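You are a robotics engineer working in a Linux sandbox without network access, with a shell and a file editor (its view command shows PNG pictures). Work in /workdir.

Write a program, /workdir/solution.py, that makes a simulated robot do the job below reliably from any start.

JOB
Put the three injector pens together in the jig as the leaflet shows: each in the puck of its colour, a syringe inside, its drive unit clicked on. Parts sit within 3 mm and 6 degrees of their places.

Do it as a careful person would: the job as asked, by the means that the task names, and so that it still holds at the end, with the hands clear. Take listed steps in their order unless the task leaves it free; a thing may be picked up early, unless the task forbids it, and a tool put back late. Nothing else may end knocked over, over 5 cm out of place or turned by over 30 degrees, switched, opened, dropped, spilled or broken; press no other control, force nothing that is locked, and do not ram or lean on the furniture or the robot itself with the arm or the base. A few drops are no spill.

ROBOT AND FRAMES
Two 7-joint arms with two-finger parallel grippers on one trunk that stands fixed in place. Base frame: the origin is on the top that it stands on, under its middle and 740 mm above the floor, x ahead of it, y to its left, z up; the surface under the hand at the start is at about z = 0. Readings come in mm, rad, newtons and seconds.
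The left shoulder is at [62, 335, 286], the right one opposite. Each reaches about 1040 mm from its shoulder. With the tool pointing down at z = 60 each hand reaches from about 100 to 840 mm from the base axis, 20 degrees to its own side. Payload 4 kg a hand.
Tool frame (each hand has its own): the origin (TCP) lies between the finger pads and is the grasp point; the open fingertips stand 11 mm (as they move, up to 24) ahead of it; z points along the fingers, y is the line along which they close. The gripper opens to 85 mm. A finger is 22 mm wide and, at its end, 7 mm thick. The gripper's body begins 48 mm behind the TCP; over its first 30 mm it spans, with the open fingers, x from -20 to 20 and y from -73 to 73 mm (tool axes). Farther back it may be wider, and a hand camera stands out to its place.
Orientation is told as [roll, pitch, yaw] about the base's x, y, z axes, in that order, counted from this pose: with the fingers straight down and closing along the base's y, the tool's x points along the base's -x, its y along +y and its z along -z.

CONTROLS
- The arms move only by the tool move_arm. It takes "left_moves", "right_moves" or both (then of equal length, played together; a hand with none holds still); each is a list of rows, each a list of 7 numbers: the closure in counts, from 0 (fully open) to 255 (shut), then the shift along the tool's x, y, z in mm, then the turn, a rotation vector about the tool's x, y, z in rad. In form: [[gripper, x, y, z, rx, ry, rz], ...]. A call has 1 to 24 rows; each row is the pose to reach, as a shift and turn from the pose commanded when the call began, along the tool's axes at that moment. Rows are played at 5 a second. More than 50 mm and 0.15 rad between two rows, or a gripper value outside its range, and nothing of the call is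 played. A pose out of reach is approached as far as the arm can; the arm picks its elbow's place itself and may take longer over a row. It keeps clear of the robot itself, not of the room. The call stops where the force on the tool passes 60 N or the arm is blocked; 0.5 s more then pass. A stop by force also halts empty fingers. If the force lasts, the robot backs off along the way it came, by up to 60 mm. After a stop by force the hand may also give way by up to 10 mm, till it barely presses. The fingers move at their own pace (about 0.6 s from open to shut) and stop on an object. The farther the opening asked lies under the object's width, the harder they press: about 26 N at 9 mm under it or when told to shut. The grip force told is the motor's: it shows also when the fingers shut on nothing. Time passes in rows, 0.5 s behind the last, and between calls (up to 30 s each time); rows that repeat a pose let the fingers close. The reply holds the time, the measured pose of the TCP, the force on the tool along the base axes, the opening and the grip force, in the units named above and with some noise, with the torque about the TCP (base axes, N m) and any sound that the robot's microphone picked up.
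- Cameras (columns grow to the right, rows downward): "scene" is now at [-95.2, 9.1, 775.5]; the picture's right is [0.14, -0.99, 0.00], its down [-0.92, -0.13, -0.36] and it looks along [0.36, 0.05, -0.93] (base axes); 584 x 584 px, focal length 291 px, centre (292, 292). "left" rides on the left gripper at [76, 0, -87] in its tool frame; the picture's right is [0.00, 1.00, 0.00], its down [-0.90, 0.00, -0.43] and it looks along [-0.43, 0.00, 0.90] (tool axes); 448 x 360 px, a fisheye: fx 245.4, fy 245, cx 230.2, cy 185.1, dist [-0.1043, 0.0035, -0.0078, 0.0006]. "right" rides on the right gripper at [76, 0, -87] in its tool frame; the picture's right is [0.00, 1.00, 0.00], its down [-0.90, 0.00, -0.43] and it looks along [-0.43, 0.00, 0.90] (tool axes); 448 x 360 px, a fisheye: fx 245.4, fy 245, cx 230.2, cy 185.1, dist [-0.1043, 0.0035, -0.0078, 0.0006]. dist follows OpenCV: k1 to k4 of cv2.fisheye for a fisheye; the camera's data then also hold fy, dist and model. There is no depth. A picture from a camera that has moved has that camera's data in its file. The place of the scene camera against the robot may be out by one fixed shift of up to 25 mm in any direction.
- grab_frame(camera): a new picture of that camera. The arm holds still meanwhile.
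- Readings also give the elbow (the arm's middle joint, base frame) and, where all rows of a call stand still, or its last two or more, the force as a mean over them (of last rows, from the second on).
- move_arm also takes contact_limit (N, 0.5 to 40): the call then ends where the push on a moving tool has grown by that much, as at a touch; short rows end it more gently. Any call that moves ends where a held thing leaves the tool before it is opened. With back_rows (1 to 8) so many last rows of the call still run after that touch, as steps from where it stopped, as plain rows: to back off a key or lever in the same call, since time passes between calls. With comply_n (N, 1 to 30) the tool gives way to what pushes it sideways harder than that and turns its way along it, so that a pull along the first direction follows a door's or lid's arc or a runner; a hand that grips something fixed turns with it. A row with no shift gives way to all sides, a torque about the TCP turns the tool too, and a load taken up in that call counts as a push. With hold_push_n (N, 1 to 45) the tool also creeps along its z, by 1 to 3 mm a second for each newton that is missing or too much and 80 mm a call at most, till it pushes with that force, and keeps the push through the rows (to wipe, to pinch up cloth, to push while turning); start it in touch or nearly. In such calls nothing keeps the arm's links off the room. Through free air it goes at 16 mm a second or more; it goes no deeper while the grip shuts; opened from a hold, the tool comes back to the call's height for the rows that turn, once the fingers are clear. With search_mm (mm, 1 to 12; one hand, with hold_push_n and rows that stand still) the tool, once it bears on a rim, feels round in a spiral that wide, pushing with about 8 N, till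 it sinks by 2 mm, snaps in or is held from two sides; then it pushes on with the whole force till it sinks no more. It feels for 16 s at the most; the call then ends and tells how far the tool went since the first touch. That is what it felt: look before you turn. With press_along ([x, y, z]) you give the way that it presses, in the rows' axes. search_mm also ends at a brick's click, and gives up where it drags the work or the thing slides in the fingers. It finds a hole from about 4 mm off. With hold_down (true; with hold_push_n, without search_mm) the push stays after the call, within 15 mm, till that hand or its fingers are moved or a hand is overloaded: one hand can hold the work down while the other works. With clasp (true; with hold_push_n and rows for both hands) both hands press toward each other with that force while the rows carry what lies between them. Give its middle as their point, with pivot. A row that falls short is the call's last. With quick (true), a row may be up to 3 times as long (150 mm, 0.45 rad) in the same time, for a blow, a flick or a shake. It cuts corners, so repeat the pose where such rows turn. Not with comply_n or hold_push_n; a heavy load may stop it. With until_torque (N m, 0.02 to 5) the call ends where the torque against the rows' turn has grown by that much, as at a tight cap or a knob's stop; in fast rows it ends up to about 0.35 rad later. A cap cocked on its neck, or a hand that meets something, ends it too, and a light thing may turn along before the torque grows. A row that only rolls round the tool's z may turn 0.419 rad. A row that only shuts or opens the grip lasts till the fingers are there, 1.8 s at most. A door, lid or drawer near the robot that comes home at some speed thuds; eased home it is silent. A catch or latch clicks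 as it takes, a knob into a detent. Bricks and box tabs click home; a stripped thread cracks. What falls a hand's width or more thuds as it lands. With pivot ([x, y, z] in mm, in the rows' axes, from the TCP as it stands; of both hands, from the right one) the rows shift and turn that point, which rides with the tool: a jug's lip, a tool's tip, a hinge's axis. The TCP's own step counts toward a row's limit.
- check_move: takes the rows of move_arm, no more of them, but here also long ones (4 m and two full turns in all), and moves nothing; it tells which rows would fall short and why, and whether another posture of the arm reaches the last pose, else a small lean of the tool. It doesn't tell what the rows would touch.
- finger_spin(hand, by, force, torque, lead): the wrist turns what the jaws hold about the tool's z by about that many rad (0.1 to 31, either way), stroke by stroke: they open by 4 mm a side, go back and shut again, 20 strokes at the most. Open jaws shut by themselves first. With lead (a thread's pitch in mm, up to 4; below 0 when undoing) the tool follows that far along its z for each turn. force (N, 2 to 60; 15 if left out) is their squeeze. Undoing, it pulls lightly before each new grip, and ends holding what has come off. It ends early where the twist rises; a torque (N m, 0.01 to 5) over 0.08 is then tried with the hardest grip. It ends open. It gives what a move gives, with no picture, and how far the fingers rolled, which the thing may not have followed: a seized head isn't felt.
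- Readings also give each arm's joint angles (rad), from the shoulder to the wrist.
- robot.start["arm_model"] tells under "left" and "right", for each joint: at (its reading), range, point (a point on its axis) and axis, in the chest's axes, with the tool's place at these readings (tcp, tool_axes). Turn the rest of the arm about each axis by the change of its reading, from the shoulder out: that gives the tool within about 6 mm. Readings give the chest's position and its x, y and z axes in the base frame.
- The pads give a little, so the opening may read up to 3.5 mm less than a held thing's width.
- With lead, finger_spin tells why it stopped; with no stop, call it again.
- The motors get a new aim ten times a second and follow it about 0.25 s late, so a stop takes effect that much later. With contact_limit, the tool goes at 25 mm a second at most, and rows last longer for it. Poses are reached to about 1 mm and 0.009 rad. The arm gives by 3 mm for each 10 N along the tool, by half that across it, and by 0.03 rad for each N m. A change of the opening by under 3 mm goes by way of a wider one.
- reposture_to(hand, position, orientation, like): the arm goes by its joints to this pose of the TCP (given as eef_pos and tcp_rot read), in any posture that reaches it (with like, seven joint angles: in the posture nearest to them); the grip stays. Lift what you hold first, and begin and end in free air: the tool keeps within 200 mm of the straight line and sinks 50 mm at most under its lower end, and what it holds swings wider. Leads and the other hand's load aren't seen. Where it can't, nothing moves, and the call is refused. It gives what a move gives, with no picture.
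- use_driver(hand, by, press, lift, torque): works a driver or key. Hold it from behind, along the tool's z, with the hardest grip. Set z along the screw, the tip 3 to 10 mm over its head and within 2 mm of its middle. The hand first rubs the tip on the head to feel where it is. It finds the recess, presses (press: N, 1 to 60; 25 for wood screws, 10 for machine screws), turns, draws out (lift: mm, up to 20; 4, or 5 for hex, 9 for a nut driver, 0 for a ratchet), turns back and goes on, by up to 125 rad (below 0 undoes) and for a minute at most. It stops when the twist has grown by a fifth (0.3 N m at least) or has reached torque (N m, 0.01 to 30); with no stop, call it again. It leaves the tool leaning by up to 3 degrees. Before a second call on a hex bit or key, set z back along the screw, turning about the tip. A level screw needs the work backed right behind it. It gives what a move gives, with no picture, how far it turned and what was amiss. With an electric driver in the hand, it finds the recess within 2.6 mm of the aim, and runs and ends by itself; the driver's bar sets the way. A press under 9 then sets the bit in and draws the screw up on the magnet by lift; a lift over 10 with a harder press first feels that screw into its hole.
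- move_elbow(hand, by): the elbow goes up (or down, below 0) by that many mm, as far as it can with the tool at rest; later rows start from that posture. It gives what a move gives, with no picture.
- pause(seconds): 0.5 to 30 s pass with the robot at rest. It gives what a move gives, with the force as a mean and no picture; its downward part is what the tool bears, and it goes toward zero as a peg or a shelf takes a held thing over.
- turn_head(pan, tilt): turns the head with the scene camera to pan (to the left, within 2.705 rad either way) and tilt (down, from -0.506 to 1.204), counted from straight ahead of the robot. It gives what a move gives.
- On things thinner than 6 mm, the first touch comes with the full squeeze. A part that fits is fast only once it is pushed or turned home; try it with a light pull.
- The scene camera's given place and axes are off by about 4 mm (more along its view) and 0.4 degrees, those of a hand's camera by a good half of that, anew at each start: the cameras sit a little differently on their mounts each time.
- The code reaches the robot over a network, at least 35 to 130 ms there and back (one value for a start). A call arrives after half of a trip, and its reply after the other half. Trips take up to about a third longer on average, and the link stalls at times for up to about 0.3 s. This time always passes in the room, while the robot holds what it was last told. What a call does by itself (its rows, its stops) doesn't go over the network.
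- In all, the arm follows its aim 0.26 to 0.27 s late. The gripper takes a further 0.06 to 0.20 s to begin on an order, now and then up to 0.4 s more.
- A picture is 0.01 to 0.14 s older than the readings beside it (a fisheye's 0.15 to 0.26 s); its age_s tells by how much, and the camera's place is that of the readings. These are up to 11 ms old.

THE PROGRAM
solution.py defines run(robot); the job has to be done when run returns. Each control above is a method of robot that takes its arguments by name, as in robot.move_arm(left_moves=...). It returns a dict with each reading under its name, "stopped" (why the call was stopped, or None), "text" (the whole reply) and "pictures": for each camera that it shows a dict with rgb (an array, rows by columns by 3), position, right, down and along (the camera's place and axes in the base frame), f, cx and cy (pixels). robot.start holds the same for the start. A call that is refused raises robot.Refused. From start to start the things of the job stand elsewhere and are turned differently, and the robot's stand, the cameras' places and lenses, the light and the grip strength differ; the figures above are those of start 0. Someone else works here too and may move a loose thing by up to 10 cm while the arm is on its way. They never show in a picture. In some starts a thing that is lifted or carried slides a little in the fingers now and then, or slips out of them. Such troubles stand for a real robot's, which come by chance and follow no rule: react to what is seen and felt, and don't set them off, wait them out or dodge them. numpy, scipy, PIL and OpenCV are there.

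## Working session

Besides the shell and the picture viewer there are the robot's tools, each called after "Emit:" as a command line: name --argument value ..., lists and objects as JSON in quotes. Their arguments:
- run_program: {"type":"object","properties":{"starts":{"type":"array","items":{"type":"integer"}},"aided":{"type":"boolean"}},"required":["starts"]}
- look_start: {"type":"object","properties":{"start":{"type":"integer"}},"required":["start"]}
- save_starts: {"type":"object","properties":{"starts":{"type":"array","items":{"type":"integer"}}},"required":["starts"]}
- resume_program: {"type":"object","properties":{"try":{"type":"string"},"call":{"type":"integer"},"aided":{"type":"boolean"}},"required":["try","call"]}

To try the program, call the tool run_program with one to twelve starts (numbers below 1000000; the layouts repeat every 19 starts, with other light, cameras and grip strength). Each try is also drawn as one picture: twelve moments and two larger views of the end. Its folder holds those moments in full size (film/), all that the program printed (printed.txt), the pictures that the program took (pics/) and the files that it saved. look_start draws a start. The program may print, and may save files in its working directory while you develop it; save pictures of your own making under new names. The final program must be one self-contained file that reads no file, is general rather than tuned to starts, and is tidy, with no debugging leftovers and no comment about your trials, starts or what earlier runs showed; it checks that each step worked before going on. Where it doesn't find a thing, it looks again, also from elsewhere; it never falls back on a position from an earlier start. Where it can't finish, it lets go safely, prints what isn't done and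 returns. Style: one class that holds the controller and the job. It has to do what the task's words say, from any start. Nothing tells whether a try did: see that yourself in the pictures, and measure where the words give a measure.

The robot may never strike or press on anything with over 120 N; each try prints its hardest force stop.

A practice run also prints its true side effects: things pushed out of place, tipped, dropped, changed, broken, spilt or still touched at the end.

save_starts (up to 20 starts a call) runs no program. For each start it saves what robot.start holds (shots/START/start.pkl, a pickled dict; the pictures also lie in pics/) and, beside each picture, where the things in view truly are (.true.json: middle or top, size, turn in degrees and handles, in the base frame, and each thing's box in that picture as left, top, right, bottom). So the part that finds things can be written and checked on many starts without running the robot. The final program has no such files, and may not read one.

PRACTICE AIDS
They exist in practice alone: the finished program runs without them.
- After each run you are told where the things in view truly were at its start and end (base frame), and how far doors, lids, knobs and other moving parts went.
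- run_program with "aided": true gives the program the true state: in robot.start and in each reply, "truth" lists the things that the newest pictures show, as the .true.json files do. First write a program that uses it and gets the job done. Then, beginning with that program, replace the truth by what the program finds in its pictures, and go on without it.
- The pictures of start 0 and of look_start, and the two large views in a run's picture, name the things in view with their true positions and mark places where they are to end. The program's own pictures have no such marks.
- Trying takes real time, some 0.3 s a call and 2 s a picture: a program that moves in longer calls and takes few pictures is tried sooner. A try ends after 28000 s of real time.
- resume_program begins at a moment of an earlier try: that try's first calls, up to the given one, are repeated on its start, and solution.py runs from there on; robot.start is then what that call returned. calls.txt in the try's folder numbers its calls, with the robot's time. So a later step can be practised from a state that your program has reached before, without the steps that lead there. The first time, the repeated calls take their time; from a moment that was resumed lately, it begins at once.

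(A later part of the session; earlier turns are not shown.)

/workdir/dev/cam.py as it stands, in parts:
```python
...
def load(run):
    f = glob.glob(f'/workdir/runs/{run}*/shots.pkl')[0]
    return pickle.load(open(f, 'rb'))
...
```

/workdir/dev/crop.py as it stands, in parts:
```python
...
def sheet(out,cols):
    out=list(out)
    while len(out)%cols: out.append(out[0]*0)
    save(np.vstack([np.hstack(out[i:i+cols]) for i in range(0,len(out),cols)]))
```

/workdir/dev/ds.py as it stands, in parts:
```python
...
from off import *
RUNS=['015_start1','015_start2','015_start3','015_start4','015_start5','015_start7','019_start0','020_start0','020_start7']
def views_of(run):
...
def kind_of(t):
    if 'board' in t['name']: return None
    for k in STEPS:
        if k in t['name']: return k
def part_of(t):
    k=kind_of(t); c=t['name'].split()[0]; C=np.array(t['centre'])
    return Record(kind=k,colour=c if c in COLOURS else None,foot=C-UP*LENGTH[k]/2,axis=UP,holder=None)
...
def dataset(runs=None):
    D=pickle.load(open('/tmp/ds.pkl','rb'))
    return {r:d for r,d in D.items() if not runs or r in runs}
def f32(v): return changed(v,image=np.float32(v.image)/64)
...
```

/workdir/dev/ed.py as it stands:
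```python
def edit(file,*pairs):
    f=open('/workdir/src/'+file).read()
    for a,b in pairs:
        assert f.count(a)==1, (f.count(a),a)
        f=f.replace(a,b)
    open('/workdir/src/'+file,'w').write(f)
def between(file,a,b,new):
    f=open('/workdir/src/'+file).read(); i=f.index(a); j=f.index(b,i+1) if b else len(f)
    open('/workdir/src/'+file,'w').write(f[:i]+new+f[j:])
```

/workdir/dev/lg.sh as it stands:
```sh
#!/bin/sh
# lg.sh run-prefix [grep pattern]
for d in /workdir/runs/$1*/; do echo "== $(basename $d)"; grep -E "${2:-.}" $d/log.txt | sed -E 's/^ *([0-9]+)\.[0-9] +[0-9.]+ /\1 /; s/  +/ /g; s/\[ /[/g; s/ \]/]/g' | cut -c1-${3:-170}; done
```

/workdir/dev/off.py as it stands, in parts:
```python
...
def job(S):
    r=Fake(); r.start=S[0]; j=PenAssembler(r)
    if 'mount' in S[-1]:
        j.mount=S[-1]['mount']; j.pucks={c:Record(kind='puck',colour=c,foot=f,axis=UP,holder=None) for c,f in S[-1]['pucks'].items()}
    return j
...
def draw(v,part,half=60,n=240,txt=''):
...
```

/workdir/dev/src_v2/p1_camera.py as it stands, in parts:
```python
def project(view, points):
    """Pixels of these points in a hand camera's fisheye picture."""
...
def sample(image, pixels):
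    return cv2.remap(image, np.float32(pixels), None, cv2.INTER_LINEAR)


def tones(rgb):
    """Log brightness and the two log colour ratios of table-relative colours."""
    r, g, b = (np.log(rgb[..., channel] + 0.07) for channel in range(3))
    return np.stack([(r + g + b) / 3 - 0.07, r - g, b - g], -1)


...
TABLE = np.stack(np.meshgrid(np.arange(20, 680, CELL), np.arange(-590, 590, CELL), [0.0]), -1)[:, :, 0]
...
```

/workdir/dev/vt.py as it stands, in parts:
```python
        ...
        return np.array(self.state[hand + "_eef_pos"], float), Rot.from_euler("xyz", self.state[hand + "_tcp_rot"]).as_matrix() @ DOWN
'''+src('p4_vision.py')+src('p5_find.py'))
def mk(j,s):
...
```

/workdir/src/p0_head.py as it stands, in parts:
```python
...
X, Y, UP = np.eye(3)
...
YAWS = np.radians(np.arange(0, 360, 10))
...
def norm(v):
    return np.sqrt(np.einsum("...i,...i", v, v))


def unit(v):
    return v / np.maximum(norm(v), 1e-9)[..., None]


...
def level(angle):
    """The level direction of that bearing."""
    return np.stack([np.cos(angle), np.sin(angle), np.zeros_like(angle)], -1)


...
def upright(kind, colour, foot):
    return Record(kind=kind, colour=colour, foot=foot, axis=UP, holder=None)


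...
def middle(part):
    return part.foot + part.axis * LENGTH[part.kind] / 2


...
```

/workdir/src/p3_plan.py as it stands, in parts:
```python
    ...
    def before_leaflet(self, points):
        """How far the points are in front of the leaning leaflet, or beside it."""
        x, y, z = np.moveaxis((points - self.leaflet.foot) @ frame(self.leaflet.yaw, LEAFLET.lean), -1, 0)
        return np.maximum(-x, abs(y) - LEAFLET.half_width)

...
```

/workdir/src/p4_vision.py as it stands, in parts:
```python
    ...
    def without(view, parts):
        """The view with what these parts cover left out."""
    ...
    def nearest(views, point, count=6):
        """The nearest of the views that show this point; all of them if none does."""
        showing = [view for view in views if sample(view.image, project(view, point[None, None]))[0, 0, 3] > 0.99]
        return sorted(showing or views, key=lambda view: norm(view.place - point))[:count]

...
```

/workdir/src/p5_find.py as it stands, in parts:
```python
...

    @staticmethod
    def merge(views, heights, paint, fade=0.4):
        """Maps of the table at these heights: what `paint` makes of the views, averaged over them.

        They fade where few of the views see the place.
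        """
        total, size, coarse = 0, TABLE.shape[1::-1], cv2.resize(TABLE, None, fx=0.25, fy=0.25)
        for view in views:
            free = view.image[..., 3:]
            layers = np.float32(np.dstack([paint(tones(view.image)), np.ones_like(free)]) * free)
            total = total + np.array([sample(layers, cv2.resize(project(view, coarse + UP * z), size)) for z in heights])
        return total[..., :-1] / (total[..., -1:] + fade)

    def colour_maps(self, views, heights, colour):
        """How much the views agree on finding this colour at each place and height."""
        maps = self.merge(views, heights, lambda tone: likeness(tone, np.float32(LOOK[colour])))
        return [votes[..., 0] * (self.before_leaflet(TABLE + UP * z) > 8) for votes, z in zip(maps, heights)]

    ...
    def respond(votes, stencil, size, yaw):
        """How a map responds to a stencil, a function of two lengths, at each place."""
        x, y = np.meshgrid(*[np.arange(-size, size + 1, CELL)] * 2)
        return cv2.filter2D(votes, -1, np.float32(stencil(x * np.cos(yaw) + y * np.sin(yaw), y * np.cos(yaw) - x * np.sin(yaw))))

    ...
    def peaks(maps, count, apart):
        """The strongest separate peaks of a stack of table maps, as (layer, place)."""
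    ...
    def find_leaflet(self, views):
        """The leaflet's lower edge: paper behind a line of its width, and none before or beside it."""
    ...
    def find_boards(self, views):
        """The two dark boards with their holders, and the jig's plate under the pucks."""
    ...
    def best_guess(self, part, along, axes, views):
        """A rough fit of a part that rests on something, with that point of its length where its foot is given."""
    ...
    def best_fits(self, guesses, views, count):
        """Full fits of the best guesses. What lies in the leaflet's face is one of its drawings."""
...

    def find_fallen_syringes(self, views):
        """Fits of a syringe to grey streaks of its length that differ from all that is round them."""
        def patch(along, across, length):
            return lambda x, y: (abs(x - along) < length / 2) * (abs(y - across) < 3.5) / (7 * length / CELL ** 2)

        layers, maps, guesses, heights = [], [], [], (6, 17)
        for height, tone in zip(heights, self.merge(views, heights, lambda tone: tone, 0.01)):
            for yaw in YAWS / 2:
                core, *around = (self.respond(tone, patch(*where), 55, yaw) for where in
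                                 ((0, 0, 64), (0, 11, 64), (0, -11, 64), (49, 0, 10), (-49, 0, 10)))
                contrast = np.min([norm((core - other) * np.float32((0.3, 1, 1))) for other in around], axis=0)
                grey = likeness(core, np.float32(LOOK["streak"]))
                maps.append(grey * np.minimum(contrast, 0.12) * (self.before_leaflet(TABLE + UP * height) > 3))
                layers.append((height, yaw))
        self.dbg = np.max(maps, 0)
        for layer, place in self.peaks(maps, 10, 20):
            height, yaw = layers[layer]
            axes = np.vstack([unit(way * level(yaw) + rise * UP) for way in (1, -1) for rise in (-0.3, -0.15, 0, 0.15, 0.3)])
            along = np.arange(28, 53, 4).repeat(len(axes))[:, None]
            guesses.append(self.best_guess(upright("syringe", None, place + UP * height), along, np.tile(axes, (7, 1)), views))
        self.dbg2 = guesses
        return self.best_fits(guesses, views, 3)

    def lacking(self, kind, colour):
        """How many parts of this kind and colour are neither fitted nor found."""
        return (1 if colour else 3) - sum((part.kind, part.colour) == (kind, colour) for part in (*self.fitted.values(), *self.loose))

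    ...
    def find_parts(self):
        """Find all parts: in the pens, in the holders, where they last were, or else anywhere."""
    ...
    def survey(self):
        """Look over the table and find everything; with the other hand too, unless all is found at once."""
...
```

View /workdir/start0/pics/000_scene.png

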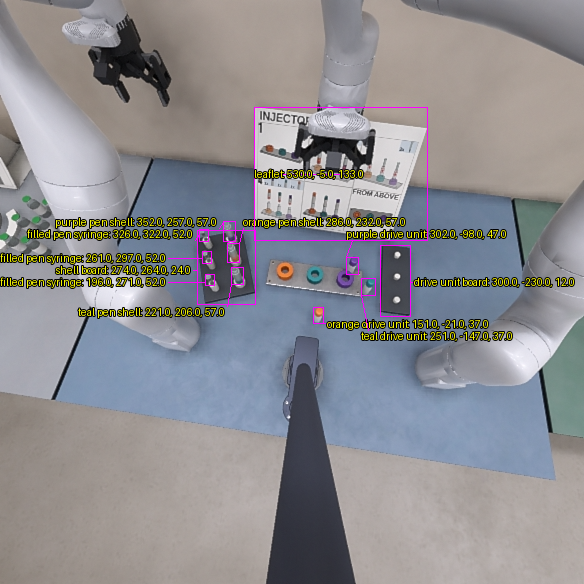

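```bash
cd /workdir && ls runs/020_start7 runs/020_start7/film shots | head -80; dev/lg.sh 019 | cut -c1-200 | head -120
```

```text
runs/020_start7:
calls.txt
film
film.png
log.txt
pics
printed.txt
shots.pkl
solution.py

runs/020_start7/film:
00_0s.png
01_52s.png
02_109s.png
03_204s.png
04_338s.png
05_552s.png
06_927s.png
07_1148s.png
08_1417s.png
09_1764s.png
10_2175s.png
11_2636s.png

shots:
0
1
10
11
12
13
14
15
16
17
18
19
2
20
21
22
23
24
25
26
27
28
29
3
30
31
32
33
34
35
36
37
38
4
5
6
7
8
9
== 019_start0
59 r >> right hand out of reach, approached as far as the arm can: row 1
84 r >> right hand out of reach, approached as far as the arm can: row 1
85 r posture [-0.1 0.3 0.8 1.6 -0.2 1.3 -0.6] [380. -590. 295.]
97 l >> left hand out of reach, approached as far as the arm can: row 1
123 l >> left hand out of reach, approached as far as the arm can: row 1
138 l SURVEY #0-18 leaflet [435. 0.] -2 slabs [268.7 0.6]-90 [275. 265.]21 [300. -227.5]1 fitted 0
138 l <odr [150. -20.7 37.] s0.47> err[-1. 0.3 0.] tilt 0/0
138 l <tdr [250.3 -146.5 37.] s0.44> err[-0.7 0.5 0.] tilt 0/0
138 l <pdr [301.1 -97. 47.] s0.51> err[-0.9 1. 0.] tilt 0/0
138 l <osh [285.9 232.4 57.] s0.29> err[-0.1 0.4 0.] tilt 0/0
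138 l <tsh [220.5 206.8 57.] s0.30> err[-0.5 0.8 0.] tilt 0/0
138 l <psh [351.6 258.3 57.] s0.30> err[-0.4 1.3 0.] tilt 0/0
138 l <sy [260.4 297.5 52.] s0.37> err[-0.6 0.5 0.] tilt 0/0
138 l <sy [195.2 272.2 52.] s0.35> err[-0.8 1.2 0.] tilt 0/0
138 l <sy [325.3 323.1 52.] s0.33> err[-0.7 1.1 0.] tilt 0/0
138 l PICK <tdr [250.3 -146.5 37.] s0.44> left cost 2.8 pitch 15 contact [0. 0. 5.] s 60 lean 15
164 l measure #18 <tdr [249.8 -146.5 37.] s0.59> d [-0.4 0.1 0.] err[-1.2 0.5 0.] tilt 0/0
167 l measure #19 <tdr [249.8 -146.7 37.] s0.57> d [0. -0.3 0.] err[-1.2 0.3 0.] tilt 0/0
175 l held #20 <tdr [304.1 -314.2 78.1] ax(0.01 -0.01 1.00) s0.51> dfoot [-1.3 1.1 0.5] daxis [0.3 -0.6 0.1] err[-0.9 0.8 -0.9] tilt 1/0 gap 20.6
181 l set_down None -> <tdr [303.7 -313.8 37.] s0.55>
181 l PICK <pdr [301.1 -97. 47.] s0.51> right cost 3.3 pitch 0 contact [0. 0. 5.] s 60 lean 0
202 r measure #22 <pdr [302.1 -96.6 47.] s0.55> d [1. 0.4 0.] err[0.1 1.4 0.] tilt 0/0
205 r measure #23 <pdr [302. -96.6 47.] s0.53> d [-0.1 -0. 0.] err[-0. 1.4 0.] tilt 0/0
212 r >> heard: thud
212 r >> stopped in row 13 (right hand): the held thing left the tool
212 r play failed 20 from [302.4 -96.8 139.6] to [500.6 -315. 105.4] at [452.3 -226.9 199.5] q [0.8 0.4 0. 2.1 -0. 0.6 -0.] [0.4 0.3 0.2 1.8 -0.1 1. 0.1] want [0. 0.6 0. 
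212 r MISHAP make_room () None RuntimeError('stopped in row 13 (right hand): the held thing left the tool; the commanded pose is now the measured one') ['make_room', 'mov
220 r >> right hand out of reach, approached as far as the arm can: row 1
232 r >> right hand out of reach, approached as far as the arm can: row 1
280 r >> right hand out of reach, approached as far as the arm can: row 1
318 l >> left hand out of reach, approached as far as the arm can: row 1
333 l SURVEY #24-42 leaflet [435. 2.5] -2 slabs [268.7 0.6]-90 [275. 265.]21 [300. -227.5]1 fitted 0
333 l <odr [150.1 -20.6 37.] s0.47> err[-0.9 0.4 0.] tilt 0/0
333 l <tdr [303.9 -313.9 37.] s0.43> err[-1.1 1.1 0.] tilt 0/0
333 l <pdr [417.3 -184.9 10.9] ax(0.04 -1.00 -0.02) s0.56> err[-0.7 1.1 -0.1] tilt 91/90
333 l <osh [285.8 232.2 57.] s0.29> err[-0.2 0.2 0.] tilt 0/0
333 l <tsh [220.4 206.8 57.] s0.30> err[-0.6 0.8 0.] tilt 0/0
333 l <psh [351.3 258.3 57.] s0.27> err[-0.7 1.3 0.] tilt 0/0
333 l <sy [194.9 272.6 52.] s0.36> err[-1.1 1.6 0.] tilt 0/0
333 l <sy [259.8 297.1 52.] s0.35> err[-1.2 0.1 0.] tilt 0/0
333 l <sy [325.3 323.4 52.] s0.34> err[-0.7 1.4 0.] tilt 0/0
355 l >> left hand out of reach, approached as far as the arm can: row 1
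382 r >> right hand out of reach, approached as far as the arm can: row 1
383 r inspect #44 <pdr [417.3 -184.9 10.9] ax(0.04 -1.00 -0.02) s0.56> <pdr [417.3 -184.8 11.1] ax(0.03 -1.00 0.00) s0.62> err[-0.7 1.2 0.1] tilt 90/90
383 r MISHAP make_room () None RuntimeError('no way to grip the drive') ['make_room', 'move_aside']
393 r >> right hand out of reach, approached as far as the arm can: row 1
394 r posture [-0. 0.2 0.8 1.7 -0.2 1.3 -0.6] [363.3 -568.1 295.]
450 r >> right hand out of reach, approached as far as the arm can: row 1
487 l >> left hand out of reach, approached as far as the arm can: row 1
502 l SURVEY #45-63 leaflet [435. 2.5] -2 slabs [268.7 0.6]-90 [275. 265.]21 [300. -227.5]-1 fitted 0
502 l <odr [150.1 -20.5 37.] s0.46> err[-0.9 0.5 0.] tilt 0/0
502 l <tdr [303.9 -314.1 37.] s0.40> err[-1.1 0.9 0.] tilt 0/0
502 l <pdr [417.3 -185. 10.5] ax(0.02 -1.00 -0.01) s0.56> err[-0.7 1. -0.5] tilt 91/90
502 l <osh [285.1 234.3 57.] s0.28> err[-0.9 2.3 0.] tilt 0/0
502 l <tsh [220.2 206.9 57.] s0.28> err[-0.8 0.9 0.] tilt 0/0
502 l <psh [350.9 258.5 57.] s0.28> err[-1.1 1.5 0.] tilt 0/0
502 l <sy [195. 272.7 52.] s0.35> err[-1. 1.7 0.] tilt 0/0
502 l <sy [260.2 297.8 52.] s0.32> err[-0.8 0.8 0.] tilt 0/0
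502 l <sy [325.3 323.1 52.] s0.32> err[-0.7 1.1 0.] tilt 0/0
526 l >> left hand out of reach, approached as far as the arm can: row 1
551 r inspect #65 <pdr [417.3 -185. 10.5] ax(0.02 -1.00 -0.01) s0.56> <pdr [417.2 -185.2 10.5] ax(0.03 -1.00 0.01) s0.61> err[-0.8 0.8 -0.5] tilt 89/90
551 r MISHAP make_room () None RuntimeError('no way to grip the drive') ['make_room', 'move_aside']
560 r >> right hand out of reach, approached as far as the arm can: row 1
574 r >> right hand out of reach, approached as far as the arm can: row 1 (row 1: joint 4 at its end (1 is at the shoulder); short by 4.0 mm and 0.0 rad)
574 r play failed 32 from [333.6 274. 295.] to [334.6 275.8 295.] at [333.6 273.9 292.5] q [1.1 1.1 -0.2 0.1 0.2 2. 0.3] [1.1 1.1 -0.2 0.1 0.2 2. 0.3] want [1.1 1.1 0. 0.
575 r >> right hand out of reach, approached as far as the arm can: row 1 (row 1: joint 4 at its end (1 is at the shoulder); short by 10.0 mm and 0.0 rad)
575 r play failed 4 from [333.6 273.9 305.] to [333.6 273.9 342.5] at [333.4 273.8 294.5] q [1.1 1.1 -0.2 0.1 0.2 2. 0.3] [1.1 1.1 -0.2 0. 0.2 2. 0.3] want [1.1 1. 0. 0.1
575 r >> right hand out of reach, approached as far as the arm can: row 1 (row 1: joint 4 at its end (1 is at the shoulder); short by 10.0 mm and 0.0 rad)
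575 r play failed 4 from [333.4 273.8 307.] to [333.4 273.8 344.5] at [333.4 273.6 296.9] q [1.1 1.1 -0.2 0. 0.2 2. 0.3] [1.1 1.1 -0.2 0. 0.2 2. 0.3] want [1.1 1. 0. 0.1 
581 r >> right hand out of reach, approached as far as the arm can: row 3 (row 3: joint 4, 6 at its end (1 is at the shoulder); short by 15.0 mm and 0.035 rad)
581 r play failed 4 from [333.4 273.6 309.4] to [333.4 273.6 346.9] at [333.3 272.2 320.5] q [1.1 1.1 -0.2 0. 0.2 2. 0.3] [1.1 1.1 -0.2 0. 0.2 2. 0.3] want [1.1 1. 0. 0.1
587 r >> right hand out of reach, approached as far as the arm can: row 2 (row 2: joint 4, 6 at its end (1 is at the shoulder); short by 14.0 mm and 0.017 rad)
587 r play failed 4 from [333.3 272.2 333.] to [333.3 272.2 370.5] at [332.7 271.3 331.] q [1.1 1.1 -0.2 0. 0.2 2. 0.3] [1.1 1.1 -0.1 0. 0.1 2. 0.3] want [1.1 1. 0. 0.1 0
593 r >> right hand out of reach, approached as far as the arm can: row 2 (row 2: joint 4, 6 at its end (1 is at the shoulder); short by 15.0 mm and 0.017 rad)
593 r play failed 4 from [332.7 271.3 343.5] to [332.7 271.3 381.] at [331.8 270.5 341.5] q [1.1 1.1 -0.1 0. 0.1 2. 0.3] [1.1 1. -0. 0. 0. 2. 0.3] want [1.1 1. 0. 0.1 0. 
599 r >> right hand out of reach, approached as far as the arm can: row 2 (row 2: joint 4, 6 at its end (1 is at the shoulder); short by 15.0 mm and 0.017 rad)
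599 r play failed 4 from [331.8 270.5 354.] to [331.8 270.5 391.5] at [329.1 270.5 351.9] q [1.1 1. -0. 0. 0. 2. 0.3] [1.1 1. 0. 0. -0. 2. 0.3] want [1.1 0.9 0. 0.1 0. 2.
604 r >> right hand out of reach, approached as far as the arm can: row 2 (row 2: joint 4, 6 at its end (1 is at the shoulder); short by 14.0 mm and 0.017 rad)
604 r play failed 4 from [329.1 270.5 364.4] to [329.1 270.5 401.9] at [329.6 269. 362.7] q [1.1 1. 0. 0. -0. 2. 0.3] [1.1 1. 0.1 0. -0.1 2. 0.3] want [1.2 0.9 0. 0.1 0. 
609 r >> right hand out of reach, approached as far as the arm can: row 2 (row 2: joint 4, 6 at its end (1 is at the shoulder); short by 8.0 mm and 0.017 rad)
609 r play failed 4 from [329.6 269. 375.2] to [329.6 269. 412.7] at [329.5 267.6 378.6] q [1.1 1. 0.1 0. -0.1 2. 0.3] [1.1 1. 0.2 0. -0.2 2. 0.3] want [1.2 0.9 0. 0.1 0.
615 r >> right hand out of reach, approached as far as the arm can: row 2 (row 2: joint 4, 6 at its end (1 is at the shoulder); short by 14.0 mm and 0.017 rad)
615 r play failed 4 from [329.5 267.6 391.1] to [329.5 267.6 428.6] at [328.8 265.9 389.5] q [1.1 1. 0.2 0. -0.2 2. 0.3] [1.1 1. 0.2 0. -0.2 2. 0.3] want [1.1 0.9 0. 0.1 
620 r >> right hand out of reach, approached as far as the arm can: row 2 (row 2: joint 4, 6 at its end (1 is at the shoulder); short by 14.0 mm and 0.017 rad)
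620 r play failed 4 from [328.8 265.9 402.] to [328.8 265.9 439.5] at [328.6 264.1 400.] q [1.1 1. 0.2 0. -0.2 2. 0.3] [1.1 0.9 0.3 0. -0.3 2. 0.3] want [1.1 0.9 0. 0.1 0
620 r >> right hand out of reach, approached as far as the arm can: row 1 (row 1: joint 4 at its end (1 is at the shoulder); short by 12.0 mm and 0.0 rad)
620 r play failed 4 from [328.6 264.1 412.5] to [328.6 264.1 450.] at [328.8 263.9 400.4] q [1.1 0.9 0.3 0. -0.3 2. 0.3] [1.1 0.9 0.3 0. -0.3 2. 0.3] want [1.1 0.9 0. 0.1
621 r >> right hand out of reach, approached as far as the arm can: row 1 (row 1: joint 4 at its end (1 is at the shoulder); short by 13.0 mm and 0.0 rad)
621 r play failed 4 from [328.8 263.9 412.9] to [328.8 263.9 450.4] at [328.8 264. 400.3] q [1.1 0.9 0.3 0. -0.3 2. 0.3] [1.1 0.9 0.3 0. -0.3 2. 0.3] want [1.1 0.9 0. 0.1
622 r >> right hand out of reach, approached as far as the arm can: row 1 (row 1: joint 4 at its end (1 is at the shoulder); short by 13.0 mm and 0.0 rad)
622 r play failed 4 from [328.8 264. 412.8] to [328.8 264. 450.3] at [328.8 264. 400.3] q [1.1 0.9 0.3 0. -0.3 2. 0.3] [1.1 0.9 0.3 0. -0.3 2. 0.3] want [1.1 0.9 0. 0.1 -
623 r >> right hand out of reach, approached as far as the arm can: row 1 (row 1: joint 4 at its end (1 is at the shoulder); short by 13.0 mm and 0.0 rad)
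623 r play failed 4 from [328.8 264. 412.8] to [328.8 264. 450.3] at [328.8 264. 400.3] q [1.1 0.9 0.3 0. -0.3 2. 0.3] [1.1 0.9 0.3 0. -0.3 2. 0.3] want [1.1 0.9 0. 0.1 -
623 r >> right hand out of reach, approached as far as the arm can: row 1 (row 1: joint 4 at its end (1 is at the shoulder); short by 13.0 mm and 0.0 rad)
623 r play failed 4 from [328.8 264. 412.8] to [328.8 264. 450.3] at [328.8 264. 400.3] q [1.1 0.9 0.3 0. -0.3 2. 0.3] [1.1 0.9 0.3 0. -0.3 2. 0.3] want [1.1 0.9 0. 0.1 -
624 r >> right hand out of reach, approached as far as the arm can: row 1 (row 1: joint 4 at its end (1 is at the shoulder); short by 11.0 mm and 0.0 rad)
624 r play failed 4 from [328.8 264. 412.8] to [328.8 264. 450.3] at [328.9 262.9 401.6] q [1.1 0.9 0.3 0. -0.3 2. 0.3] [1.1 0.9 0.3 0. -0.3 2. 0.3] want [1.1 0.9 0. 0.1 
625 r >> right hand out of reach, approached as far as the arm can: row 1 (row 1: joint 4 at its end (1 is at the shoulder); short by 11.0 mm and 0.0 rad)
625 r play failed 4 from [328.9 262.9 414.1] to [328.9 262.9 451.6] at [327.7 262.6 403.6] q [1.1 0.9 0.3 0. -0.3 2. 0.3] [1.1 0.9 0.3 0. -0.3 2. 0.3] want [1.1 0.9 0. 0.
626 r >> right hand out of reach, approached as far as the arm can: row 1 (row 1: joint 4 at its end (1 is at the shoulder); short by 13.0 mm and 0.0 rad)
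626 r play failed 4 from [327.7 262.6 416.1] to [327.7 262.6 453.6] at [327.9 262.6 403.3] q [1.1 0.9 0.3 0. -0.3 2. 0.3] [1.1 0.9 0.3 0. -0.3 2. 0.3] want [1.1 0.9 0. 0.
638 r >> right hand out of reach, approached as far as the arm can: row 1
639 r END 0
```

```bash
cd /workdir && python - <<'P'
import json,glob
for s in range(19):
    T={}
    for f in glob.glob(f'shots/{s}/pics/*.true.json'):
        d=json.load(open(f))
        d=d if isinstance(d,list) else d.get('things',d)
        for t in d: T[t['name']+str([round(x/10) for x in t['centre']])]=t
    print(s,' | '.join(f"{t['name'][:1]}{t['name'].split()[1][:2] if 'drive' not in t['name'] else 'dr'} {[round(x) for x in t['centre']]}{'L' if t.get('tilt',0)>20 else ''}" for t in T.values() if ('drive unit' in t['name'] or 'board' in t['name'] or t.get('tilt',0)>20)))
P
dev/lg.sh 020 'MISHAP|put_|confirm|PICK|RAKE|END|heard|stopped' 190 | head -150
```

```text
0 odr [151, -21, 37] | tdr [251, -147, 37] | pdr [302, -98, 47] | ddr [300, -230, 12] | sbo [274, 264, 24]
1 odr [484, -145, 37] | tdr [375, -91, 47] | pdr [303, -204, 37] | sbo [298, 212, 24] | ddr [400, -280, 12]
2 odr [228, -122, 37] | tdr [405, -147, 37] | pdr [388, -232, 37] | sbo [324, 177, 24] | ddr [350, -330, 12]
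3 odr [417, -321, 10]L | tdr [337, 55, 47] | pdr [242, 84, 37] | sbo [305, 287, 24] | ddr [309, -237, 12]
4 odr [308, -49, 47] | tdr [239, 26, 37] | pdr [271, -239, 49] | sbo [244, 214, 24] | ddr [238, -254, 12]
5 odr [303, -180, 49] | tdr [307, -96, 37] | pdr [350, -4, 37] | ddr [219, -196, 12] | sbo [233, 243, 24]
6 odr [293, -251, 49] | tdr [351, -248, 37] | pdr [344, 16, 37] | sbo [282, 287, 24] | ddr [208, -220, 12]
7 odr [426, -234, 49] | tdr [497, 150, 37] | pdr [317, -115, 16]L | sbo [270, 267, 24] | ddr [376, -196, 12]
8 odr [265, -216, 37] | tdr [402, 54, 37] | pdr [323, -254, 10]L | sbo [285, 248, 24] | ddr [288, -327, 12]
9 odr [397, -91, 10]L | tdr [251, -61, 37] | pdr [248, -309, 37] | ddr [350, -230, 12] | sbo [312, 274, 24]
10 odr [181, -233, 37] | tdr [401, -254, 37] | pdr [236, -219, 37] | ddr [350, -330, 12] | sbo [274, 185, 24]
11 odr [222, -11, 47] | tdr [270, -348, 37] | pdr [297, -80, 37] | ddr [250, -280, 12] | sbo [245, 255, 24]
12 odr [185, -144, 37] | tdr [340, 27, 47] | pdr [190, -253, 37] | ddr [350, -230, 12] | sbo [242, 245, 24]
13 odr [372, -392, 37] | tdr [289, -7, 37] | pdr [167, -192, 37] | ddr [250, -330, 12]
14 odr [273, -185, 37] | tdr [355, -362, 49] | pdr [358, -211, 37] | sbo [335, 220, 24] | ddr [322, -317, 12]
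15 odr [144, -278, 37] | tdr [329, 49, 37] | pdr [336, -151, 37] | sbo [260, 273, 24] | ddr [300, -230, 12]
16 odr [355, -150, 37] | tdr [168, -447, 37] | pdr [283, -110, 47] | sbo [264, 130, 24] | ddr [300, -380, 12]
17 odr [371, -161, 37] | tdr [417, 81, 37] | pdr [322, -313, 37] | sbo [293, 284, 24] | ddr [350, -230, 12]
18 odr [246, -93, 47] | tdr [242, -9, 47] | pdr [378, -136, 37] | sbo [247, 220, 24] | ddr [300, -280, 12]
== 020_start0
107 l PICK <pdr [301.3 -96.8 47.] s0.50> left gap 41 cost 3.0 pitch 15 contact [0. 0. 5.] s 60 lean 15
145 l PICK <osh [285.6 235.4 57.] s0.32> right gap 41 cost 1.0 pitch 0 contact [0. 0. 5.] s 60 lean 0
205 r put_shell_in orange -> True foot [271.6 86.3 11.1]
208 r confirm orange -> True
208 r PICK <tsh [219. 208.7 57.] s0.32> right gap 41 cost 0.0 pitch 0 contact [0. 0. 5.] s 60 lean 0
247 r put_shell_in teal -> True foot [271.7 1.6 12.3]
251 r confirm teal -> True
251 r PICK <psh [351.7 258.9 57.] s0.31> right gap 41 cost 1.2 pitch -15 contact [0. 0. 5.] s 60 lean 15
276 r put_shell_in purple -> True foot [268.6 -84.6 10.8]
279 r confirm purple -> True
279 r PICK <sy [202.2 269.5 52.] s0.28> right gap 35 cost 0.0 pitch 0 contact [0. 0. 11.] s 79 lean 0
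286 r MISHAP fit ('syringe',) orange RuntimeError('the syringe is no longer where it was seen') ['fit', 'fetch', 'pick', 'reach_for', 'reach_for']
333 r PICK <sy [203.4 263.1 52.] s0.40> right gap 35 cost 1.1 pitch 0 contact [0. 0. 11.] s 79 lean nan
352 r MISHAP fit ('syringe',) orange RuntimeError('the syringe is no longer where it was seen') ['fit', 'fetch', 'pick', 'reach_for', 'reach_for']
399 r PICK <sy [194.4 271.4 52.] s0.32> right gap 35 cost 2.2 pitch 0 contact [0. 0. 11.] s 79 lean 0
438 r put_syringe_in orange -> True foot [271. 84.7 34.3]
441 r confirm orange -> True
441 r PICK <sy [259.6 297.1 52.] s0.36> right gap 35 cost 1.1 pitch 15 contact [0. 0. 11.] s 79 lean 15
478 r put_syringe_in teal -> True foot [268.4 -1.8 64.6]
481 r confirm teal -> False
481 r MISHAP fit ('syringe',) teal RuntimeError('the syringe is not seen in its place') ['fit']
582 l PICK <sy [325.3 322.3 52.] s0.37> left gap 35 cost 1.1 pitch -15 contact [0. 0. 11.] s 79 lean 15
625 l put_syringe_in purple -> True foot [268.2 -84.8 36.5]
628 l confirm purple -> True
628 l PICK <odr [149.9 -20.2 37.] s0.42> left gap 41 cost 0.6 pitch 0 contact [0. 0. 5.] s 60 lean 0
657 l >> heard: snap
658 l put_drive_on orange -> True foot [268.3 84.2 87.8]
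661 l confirm orange -> True
661 l PICK <tdr [250.1 -146.4 37.] s0.47> left gap 41 cost 0.0 pitch 0 contact [0. 0. 5.] s 60 lean 0
690 l >> heard: snap
691 l put_drive_on teal -> True foot [269.3 0.7 87.9]
694 l confirm teal -> True
694 l PICK <pdr [305.2 -315.8 37.] s0.40> left gap 41 cost 1.0 pitch 15 contact [0. 0. 5.] s 60 lean 15
724 l >> heard: snap
725 l put_drive_on purple -> True foot [269.9 -87. 86.9]
728 l confirm purple -> True
738 l END 9
== 020_start7
143 l PICK <pdr [316.9 -114.3 16.8] ax(0.09 0.98 -0.16) s0.71> left gap 35 cost 9.1 pitch -52 contact [-5.1 0. 16.8] s 36 lean 51
187 l PICK <osh [284.6 234.5 57.] s0.29> right gap 41 cost 1.0 pitch 0 contact [0. 0. 5.] s 60 lean 0
233 r put_shell_in orange -> True foot [369.8 135.2 11.3]
236 r confirm orange -> False
236 r MISHAP fit ('shell',) orange RuntimeError('the shell is not seen in its place') ['fit']
348 l PICK <tsh [219.7 208.6 57.] s0.27> right gap 41 cost 1.0 pitch 0 contact [0. 0. 5.] s 60 lean 0
413 r >> stopped in row 9 (right hand): it sank and bears again, or is held from two sides
413 r put_shell_in teal -> True foot [369.2 49.3 11.9]
416 r confirm teal -> True
443 l PICK <psh [259.6 -269.9 45.3] ax(-0.04 -0.02 -1.00) s0.28> left gap 35 cost 2.7 pitch -130 contact [5. 0. 16.9] s 50 lean 53
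483 l MISHAP fit ('shell',) purple RuntimeError('the arm fell short of its aim') ['fit', 'fetch', 'inspect', 'inspect', 'travel', 'travel', 'play', 'play']
536 l PICK <psh [348.6 262.2 57.] s0.35> right gap 41 cost 2.1 pitch 15 contact [0. 0. 5.] s 60 lean 15
608 r put_shell_in purple -> True foot [371.2 -34.4 18.1]
611 r confirm purple -> True
611 r PICK <sy [192.2 274.5 52.] s0.29> right gap 35 cost 0.0 pitch 0 contact [0. 0. 11.] s 79 lean 0
650 r put_syringe_in orange -> False foot [370.4 141.2 103.8]
653 r MISHAP fit ('syringe',) orange RuntimeError('the orange shell is not seen in its place') ['fit', 'line_up']
706 r PICK <sy [197. 268.4 52.] s0.28> right gap 35 cost 1.7 pitch 0 contact [0. 0. 11.] s 79 lean 0
723 r MISHAP fit ('syringe',) orange RuntimeError('the syringe is no longer where it was seen') ['fit', 'fetch', 'pick', 'reach_for', 'reach_for']
767 r PICK <sy [199.2 268.4 52.] s0.31> right gap 35 cost 2.7 pitch 0 contact [0. 0. 11.] s 79 lean 0
787 r MISHAP fit ('syringe',) orange RuntimeError('the syringe is no longer where it was seen') ['fit', 'fetch', 'pick', 'reach_for', 'reach_for']
950 r MISHAP fit ('syringe',) orange RuntimeError('no way to grip the syringe') ['fit', 'fetch', 'move_aside']
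1100 r PICK <sy [179.1 -560.3 26.7] ax(-0.99 0.01 0.13) s0.26> right gap 25 cost 9.1 pitch -52 contact [-7.8 0. 20.5] s 50 lean 36
1116 r MISHAP fit ('syringe',) orange RuntimeError('the fingers did not close on the syringe') ['fit', 'fetch', 'pick']
1210 r PICK <sy [198.8 -554. 4.6] ax(-1.00 0.00 0.01) s0.31> right gap 25 cost 13.4 pitch -130 contact [8.8 0. 21.7] s 50 lean 40
1230 r MISHAP fit ('syringe',) orange RuntimeError('the fingers did not close on the syringe') ['fit', 'fetch', 'move_aside', 'pick']
1320 r PICK <sy [170.7 -555.9 12.4] ax(-0.94 0.06 -0.34) s0.28> right gap 25 cost 11.7 pitch -130 contact [7.8 0. 20.6] s 50 lean 20
1340 r MISHAP fit ('syringe',) teal RuntimeError('the fingers did not close on the syringe') ['fit', 'fetch', 'move_aside', 'pick']
1439 r MISHAP fit ('syringe',) teal RuntimeError('no way to grip the syringe') ['fit', 'fetch', 'move_aside']
1603 r MISHAP fit ('syringe',) teal RuntimeError('no way to grip the syringe') ['fit', 'fetch', 'move_aside']
1648 r PICK <sy [238.6 182.9 52.] s0.27> left gap 35 cost 2.3 pitch -15 contact [0. 0. 11.] s 79 lean 15
1674 l MISHAP fit ('syringe',) teal RuntimeError('the syringe is no longer where it was seen') ['fit', 'fetch', 'pick', 'reach_for', 'reach_for']
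1842 r MISHAP fit ('syringe',) teal RuntimeError('no way to grip the syringe') ['fit', 'fetch', 'move_aside']
1940 r MISHAP fit ('syringe',) teal RuntimeError('no way to grip the syringe') ['fit', 'fetch', 'move_aside']
2114 r MISHAP fit ('syringe',) purple RuntimeError('no way to grip the syringe') ['fit', 'fetch', 'move_aside']
2158 r PICK <sy [199.7 267.5 52.] s0.31> left gap 35 cost 4.7 pitch -30 contact [0. 0. 11.] s 79 lean 30
2185 l MISHAP fit ('syringe',) purple RuntimeError('the syringe is no longer where it was seen') ['fit', 'fetch', 'pick', 'reach_for', 'reach_for']
2226 l PICK <sy [242.7 228.7 52.] s0.27> left gap 35 cost 3.8 pitch -15 contact [0. 0. 11.] s 79 lean 15
2242 l MISHAP fit ('syringe',) purple RuntimeError('the syringe is no longer where it was seen') ['fit', 'fetch', 'pick', 'reach_for', 'reach_for']
2330 r RAKE <sy [236.3 183.2 13.3] ax(-0.93 -0.36 -0.01) s0.25> left [-0. -90. 0.] gap 7 cost 9.2 pitch -115 contact [10.7 0. 29.2] s 64 lean 26
2350 l MISHAP fit ('syringe',) purple RuntimeError('the syringe is no longer where it was seen') ['fit', 'fetch', 'move_aside', 'w', 'rake', 'reach_for', 'reach_for']
2443 r MISHAP fit ('syringe',) purple RuntimeError('no way to grip the syringe') ['fit', 'fetch', 'move_aside']
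2623 r MISHAP fit ('syringe',) purple RuntimeError('no way to grip the syringe') ['fit', 'fetch', 'move_aside']
2635 r END 3
```

```bash
cd /workdir && python - <<'P'
import sys; sys.path.insert(0,'dev')
from ed import *
between('p5_find.py','    def find_fallen_syringes','    def lacking','''    def find_fallen_syringes(self, views):
        """Fits of a syringe to streaks of its size that were not there in the first survey."""
        def streak(x, y):
            return (abs(x) < 36) * ((abs(y) < 4) - 0.5 * (abs(abs(y) - 12) < 4))

        layers, maps, guesses, heights = [], [], [], (6, 17)
        total = 0
        for view in views:
            before = min(self.first_views, key=lambda other: norm(other.place - view.place) + 100 * norm(other.axes - view.axes).max())
            now, then = (self.spread(seen, heights, lambda tone: tone) for seen in (view, before))
            total = total + np.concatenate([now[..., :3] - then[..., :3], now[..., 3:]], -1) * (now[..., 3:] * then[..., 3:] > 0.98)
        for height, change in zip(heights, total[..., :3] / (total[..., 3:] + 0.7)):
            votes = np.minimum(norm(change * np.float32((0.25, 1, 1))), 0.12) * (self.before_leaflet(TABLE + UP * height) > 0)
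            maps += [self.respond(votes, streak, 40, yaw) for yaw in YAWS / 2]
            layers += [(height, yaw) for yaw in YAWS / 2]
            if height == 6: self.dbg0 = votes
        self.dbg = np.max(maps, 0)
        for layer, place in self.peaks(maps, 8, 25):
            height, yaw = layers[layer]
            axes = np.vstack([unit(way * level(yaw) + rise * UP) for way in (1, -1) for rise in (-0.3, -0.15, 0, 0.15, 0.3)])
            along = np.arange(28, 53, 4).repeat(len(axes))[:, None]
            guesses.append(self.best_guess(upright("syringe", None, place + UP * height), along, np.tile(axes, (7, 1)), views))
        self.dbg2 = guesses
        return self.best_fits(guesses, views, 3)

''')
between('p5_find.py','    @staticmethod\n    def merge','    def colour_maps','''    @staticmethod
    def spread(view, heights, paint):
        """Maps of the table at these heights: what `paint` makes of a view, and whether it shows the place."""
        size, coarse, free = TABLE.shape[1::-1], cv2.resize(TABLE, None, fx=0.25, fy=0.25), view.image[..., 3:]
        layers = np.float32(np.dstack([paint(tones(view.image)), np.ones_like(free)]) * free)
        return np.array([sample(layers, cv2.resize(project(view, coarse + UP * z), size)) for z in heights])

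    def merge(self, views, heights, paint):
        """The mean of the views' maps. It fades where few of them show the place."""
        total = sum(self.spread(view, heights, paint) for view in views)
        return total[..., :-1] / (total[..., -1:] + 0.4)

''')
P
cat > dev/v12.py <<'P'
from ds import *
import sys
D=dataset(['015_start7','020_start0','020_start7']); out=[]
np.set_printoptions(precision=2)
def stand_truth(V):
    T=list({t['name']+str(np.round(np.array(t['centre'])/20)):t for v in V for t in v.truth}.values()); return T
for r,a,b in [('020_start0',63,72),('020_start0',72,81),('020_start7',77,86),('020_start7',86,95),('020_start7',77,95),('015_start7',61,79)]:
    j=job(load('017')); j.pucks,A=D[r]; j.pucks={c:upright('puck',c,p.foot) for c,p in j.pucks.items()}
    j.views=V=[f32(v) for v in A if v.i<(14 if '015' in r else 18)]
    j.find_leaflet(V); j.find_boards(V); j.first_views=[]; j.find_parts(); j.first_views=[j.without(v,j.loose) for v in V]; j.loose=[]
    j.views=V=[f32(v) for v in A if a<=v.i<b]; T=stand_truth(V)
    t=[t for t in T if kind_of(t)=='syringe' and t['tilt']>60][0]
    W=[j.without(v,[*j.pucks.values(),*[part_of(u) for u in T if kind_of(u) and u['tilt']<5]]) for v in V]
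    t0=time.time(); F=j.find_fallen_syringes(W); print(r,a,'%.0fs'%(time.time()-t0),t['centre'],*map(show,F)); print('    ',*['%.2f/%.0f'%(g.score,norm(middle(g)-t['centre'])) for g in j.dbg2],np.array([norm(v.place-t['centre']) for v in j.nearest(W,np.array(t['centre']))]).round())
    out+=[np.uint8(np.clip(m,0,255)).T[::-1,::-1,None].repeat(3,2) for m in (j.dbg0*2100,j.dbg*30)]
sheet(out,2)
P
cd dev && ls /tmp/ds.pkl && time python v12.py
```

```text
/tmp/ds.pkl
020_start0 63 6s [185.0, 38.0, 6.0] <sy [190.3  37.3  11.8] ax(0.98 -0.09 -0.19) s0.29> <sy [185.1  38.    3.5] ax(-0.98 0.09 0.16) s0.29> <sy [ 613.2 -222.3    7.7] ax(0.99 -0.07 0.12) s0.17>
     0.29/6 0.14/504 0.13/525 0.14/479 0.23/5 0.13/431 0.28/2 0.10/559 [241. 274. 313. 327. 408. 422.]
020_start0 72 8s [185.0, 38.0, 6.0] <sy [185.5  39.1   6.3] ax(-0.98 0.06 0.17) s0.26> <sy [184.7  39.    7.5] ax(-1.00 0.09 0.01) s0.26> <sy [190.   37.6   8.6] ax(0.99 -0.10 -0.08) s0.27>
     0.23/1 0.25/2 0.15/500 0.12/535 0.22/8 0.17/475 0.16/539 0.18/547 [243. 297. 337. 415. 440. 465.]
020_start7 77 5s [266.0, -334.0, 6.0] <sy [ 268.8 -328.7    5.8] ax(0.59 -0.81 0.00) s0.32> <sy [ 266.1 -329.6    3.2] ax(0.44 -0.89 -0.14) s0.34> <sy [ 261.2 -276.2    9.1] ax(-0.17 -0.96 -0.22) s0.26>
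     0.15/231 0.15/231 0.12/176 0.28/15 0.24/30 0.14/379 0.21/65 0.21/571 [490.]
020_start7 86 5s [266.0, -334.0, 6.0] <sy [  93.3 -557.2    7. ] ax(-1.00 0.01 -0.10) s0.32> <sy [  97.9 -558.6   12.7] ax(-0.99 0.01 -0.12) s0.32> <sy [ 315.4 -266.1   19.4] ax(-0.20 -0.94 -0.28) s0.26>
     0.15/223 0.25/81 0.21/60 0.23/225 0.12/230 0.29/276 0.12/172 0.30/281 [446. 474. 502. 507. 547. 568.]
020_start7 77 5s [266.0, -334.0, 6.0] <sy [ 265.3 -329.5    2.7] ax(0.47 -0.88 -0.12) s0.34>
     0.15/229 0.17/230 0.10/181 0.30/279 0.22/283 0.28/224 0.30/226 0.29/12 [490.]
015_start7 61 10s [486.0, 0.0, 6.0] <sy [486.1   2.6   7.8] ax(-0.98 -0.17 0.00) s0.31> <sy [ 572.3 -144.7   15.1] ax(-0.97 0.12 -0.20) s0.20> <sy [ 566.6 -150.8   21.8] ax(0.88 -0.19 0.43) s0.17>
     0.10/206 0.15/174 0.16/171 0.12/179 0.31/3 0.18/168 0.08/199 0.11/203 [200. 200. 235. 239. 262. 291.]
real	2m20.896s
user	2m21.249s
sys	0m4.266s
```

View /tmp/a.png

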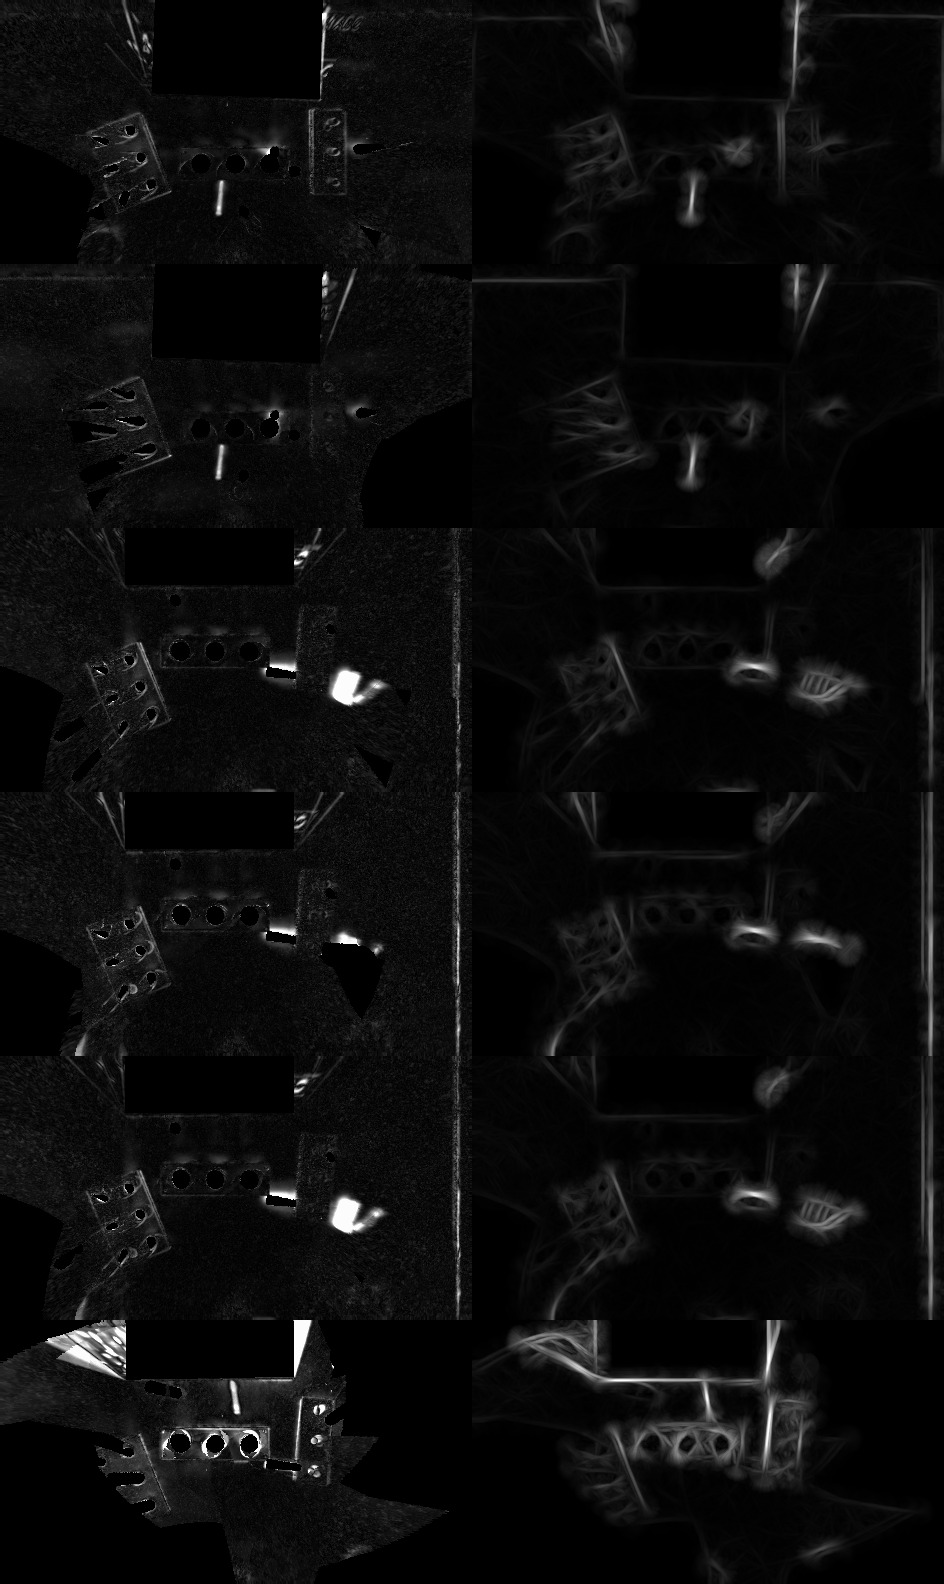

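```bash
cd /workdir/dev && cat > v13.py <<'P'
from ds import *
D=dataset(['020_start7']); j=job(load('017')); j.pucks,A=D['020_start7']; j.pucks={c:upright('puck',c,p.foot) for c,p in j.pucks.items()}
j.views=V=[f32(v) for v in A if v.i<18]
j.find_leaflet(V); j.find_boards(V); j.first_views=[]; j.find_parts(); print(*map(show,j.loose))
out=[draw(v,p,70,220) for p in j.loose if p.axis[2]<1 for v in j.nearest(V,middle(p),4)]
V=[f32(v) for v in A if 77<=v.i<95]
for t in {t['name']+str(np.round(np.array(t['centre'])/20)):t for v in V for t in v.truth}.values(): print(t['name'],t['centre'],t.get('tilt'))
p=Record(kind='syringe',colour=None,foot=np.array([247,-298,5.]),axis=unit(np.array([.47,-.88,0])),holder=None)
out+=[draw(v,p,70,220,str(v.i)) for v in j.nearest(V,middle(p),8)]
sheet(out,4)
P
python v13.py
```

```text
<psh [348.2 261.9  57. ] s0.42> <sy [321.5 326.   52. ] s0.41> <sy [257.1 299.2  52. ] s0.39> <osh [284.4 234.8  57. ] s0.38> <tsh [218.2 209.   57. ] s0.37> <sy [191.7 273.4  52. ] s0.32> <pdr [ 316.9 -114.3   18. ] ax(0.07 0.97 -0.21) s0.50> <tdr [496.9 150.9  37. ] s0.50> <odr [ 425.8 -233.1   49. ] s0.43>
orange pen shell [370.0, 135.0, 55.0] 0
filled pen syringe [322.0, 324.0, 52.0] 0
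teal pen shell [370.0, 50.0, 55.0] 0
filled pen syringe [257.0, 298.0, 52.0] 0
purple pen shell [371.0, -35.0, 55.0] 0
filled pen syringe [266.0, -334.0, 6.0] 88
orange drive unit [426.0, -234.0, 49.0] 0
teal drive unit [497.0, 150.0, 37.0] 0
purple drive unit [283.0, -270.0, 10.0] 90
spacer sleeve [360.0, -745.0, 35.0] 0
spacer sleeve [305.0, -745.0, 35.0] 0
spacer sleeve [360.0, -805.0, 35.0] 0
spacer sleeve [305.0, -805.0, 35.0] 0
spacer board [250.0, -775.0, 16.0] 0
test vial [405.0, 853.0, 39.0] 0
test vial [470.0, 853.0, 39.0] 0
drive unit board [376.0, -196.0, 12.0] 0
leaflet [626.0, 64.0, 133.0] 0
test vial [470.0, 915.0, 39.0] 0
shell board [270.0, 265.0, 24.0] 0
test vial [340.0, 853.0, 39.0] 0
test vial [405.0, 915.0, 39.0] 0
test vial [340.0, 915.0, 39.0] 0
```

View /tmp/a.png

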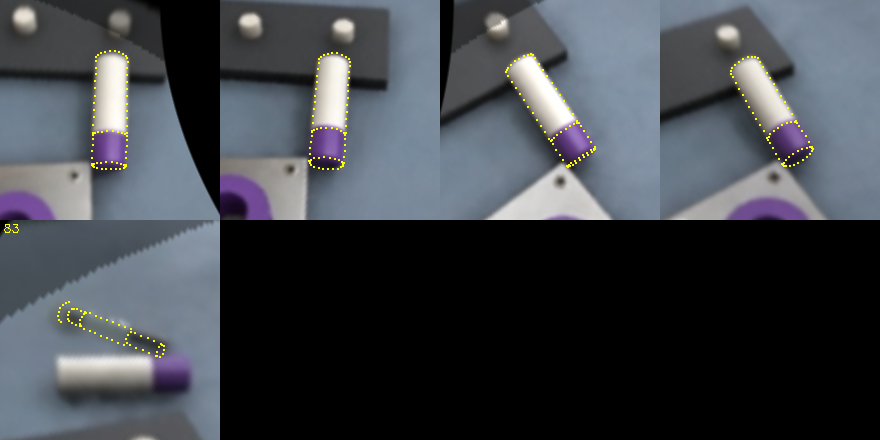

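```bash
cd /workdir/dev && cat > v14.py <<'P'
from ds import *
D=dataset(['020_start7','019_start0']); out=[]
for r,a,b in [('019_start0',0,9),('019_start0',9,18),('020_start7',0,18),('020_start7',77,86),('020_start7',86,95),('020_start7',77,95)]:
    j=job(load('017')); j.pucks,A=D[r]
    V=[f32(v) for v in A if a<=v.i<b]
    n=sum(j.spread(v,[6],lambda t:t)[0,...,3]*(norm(TABLE-v.place)<520) for v in V)
    im=cv2.applyColorMap(np.uint8(np.clip(n*40,0,255)).T[::-1,::-1].copy(),cv2.COLORMAP_JET)[...,::-1].copy()
    for v in V:
        p=lambda q:(int((590-q[1])/2.5),int((680-q[0])/2.5)); cv2.arrowedLine(im,p(v.place),p(v.place+150*v.axes[:,2]),(255,255,255)); cv2.putText(im,str(v.i),p(v.place),0,.35,(0,0,0))
    out.append(im)
    if r=='020_start7' and a==0: print([(v.i,v.tag.split('/')[-2]) for v in V])
sheet(out,2)
P
python v14.py
```

```text
[(0, 'survey'), (1, 'survey'), (2, 'survey'), (3, 'survey'), (4, 'survey'), (5, 'survey'), (6, 'survey'), (7, 'survey'), (8, 'survey'), (9, 'survey'), (10, 'survey'), (11, 'survey'), (12, 'survey'), (13, 'survey'), (14, 'survey'), (15, 'survey'), (16, 'survey'), (17, 'survey')]
```

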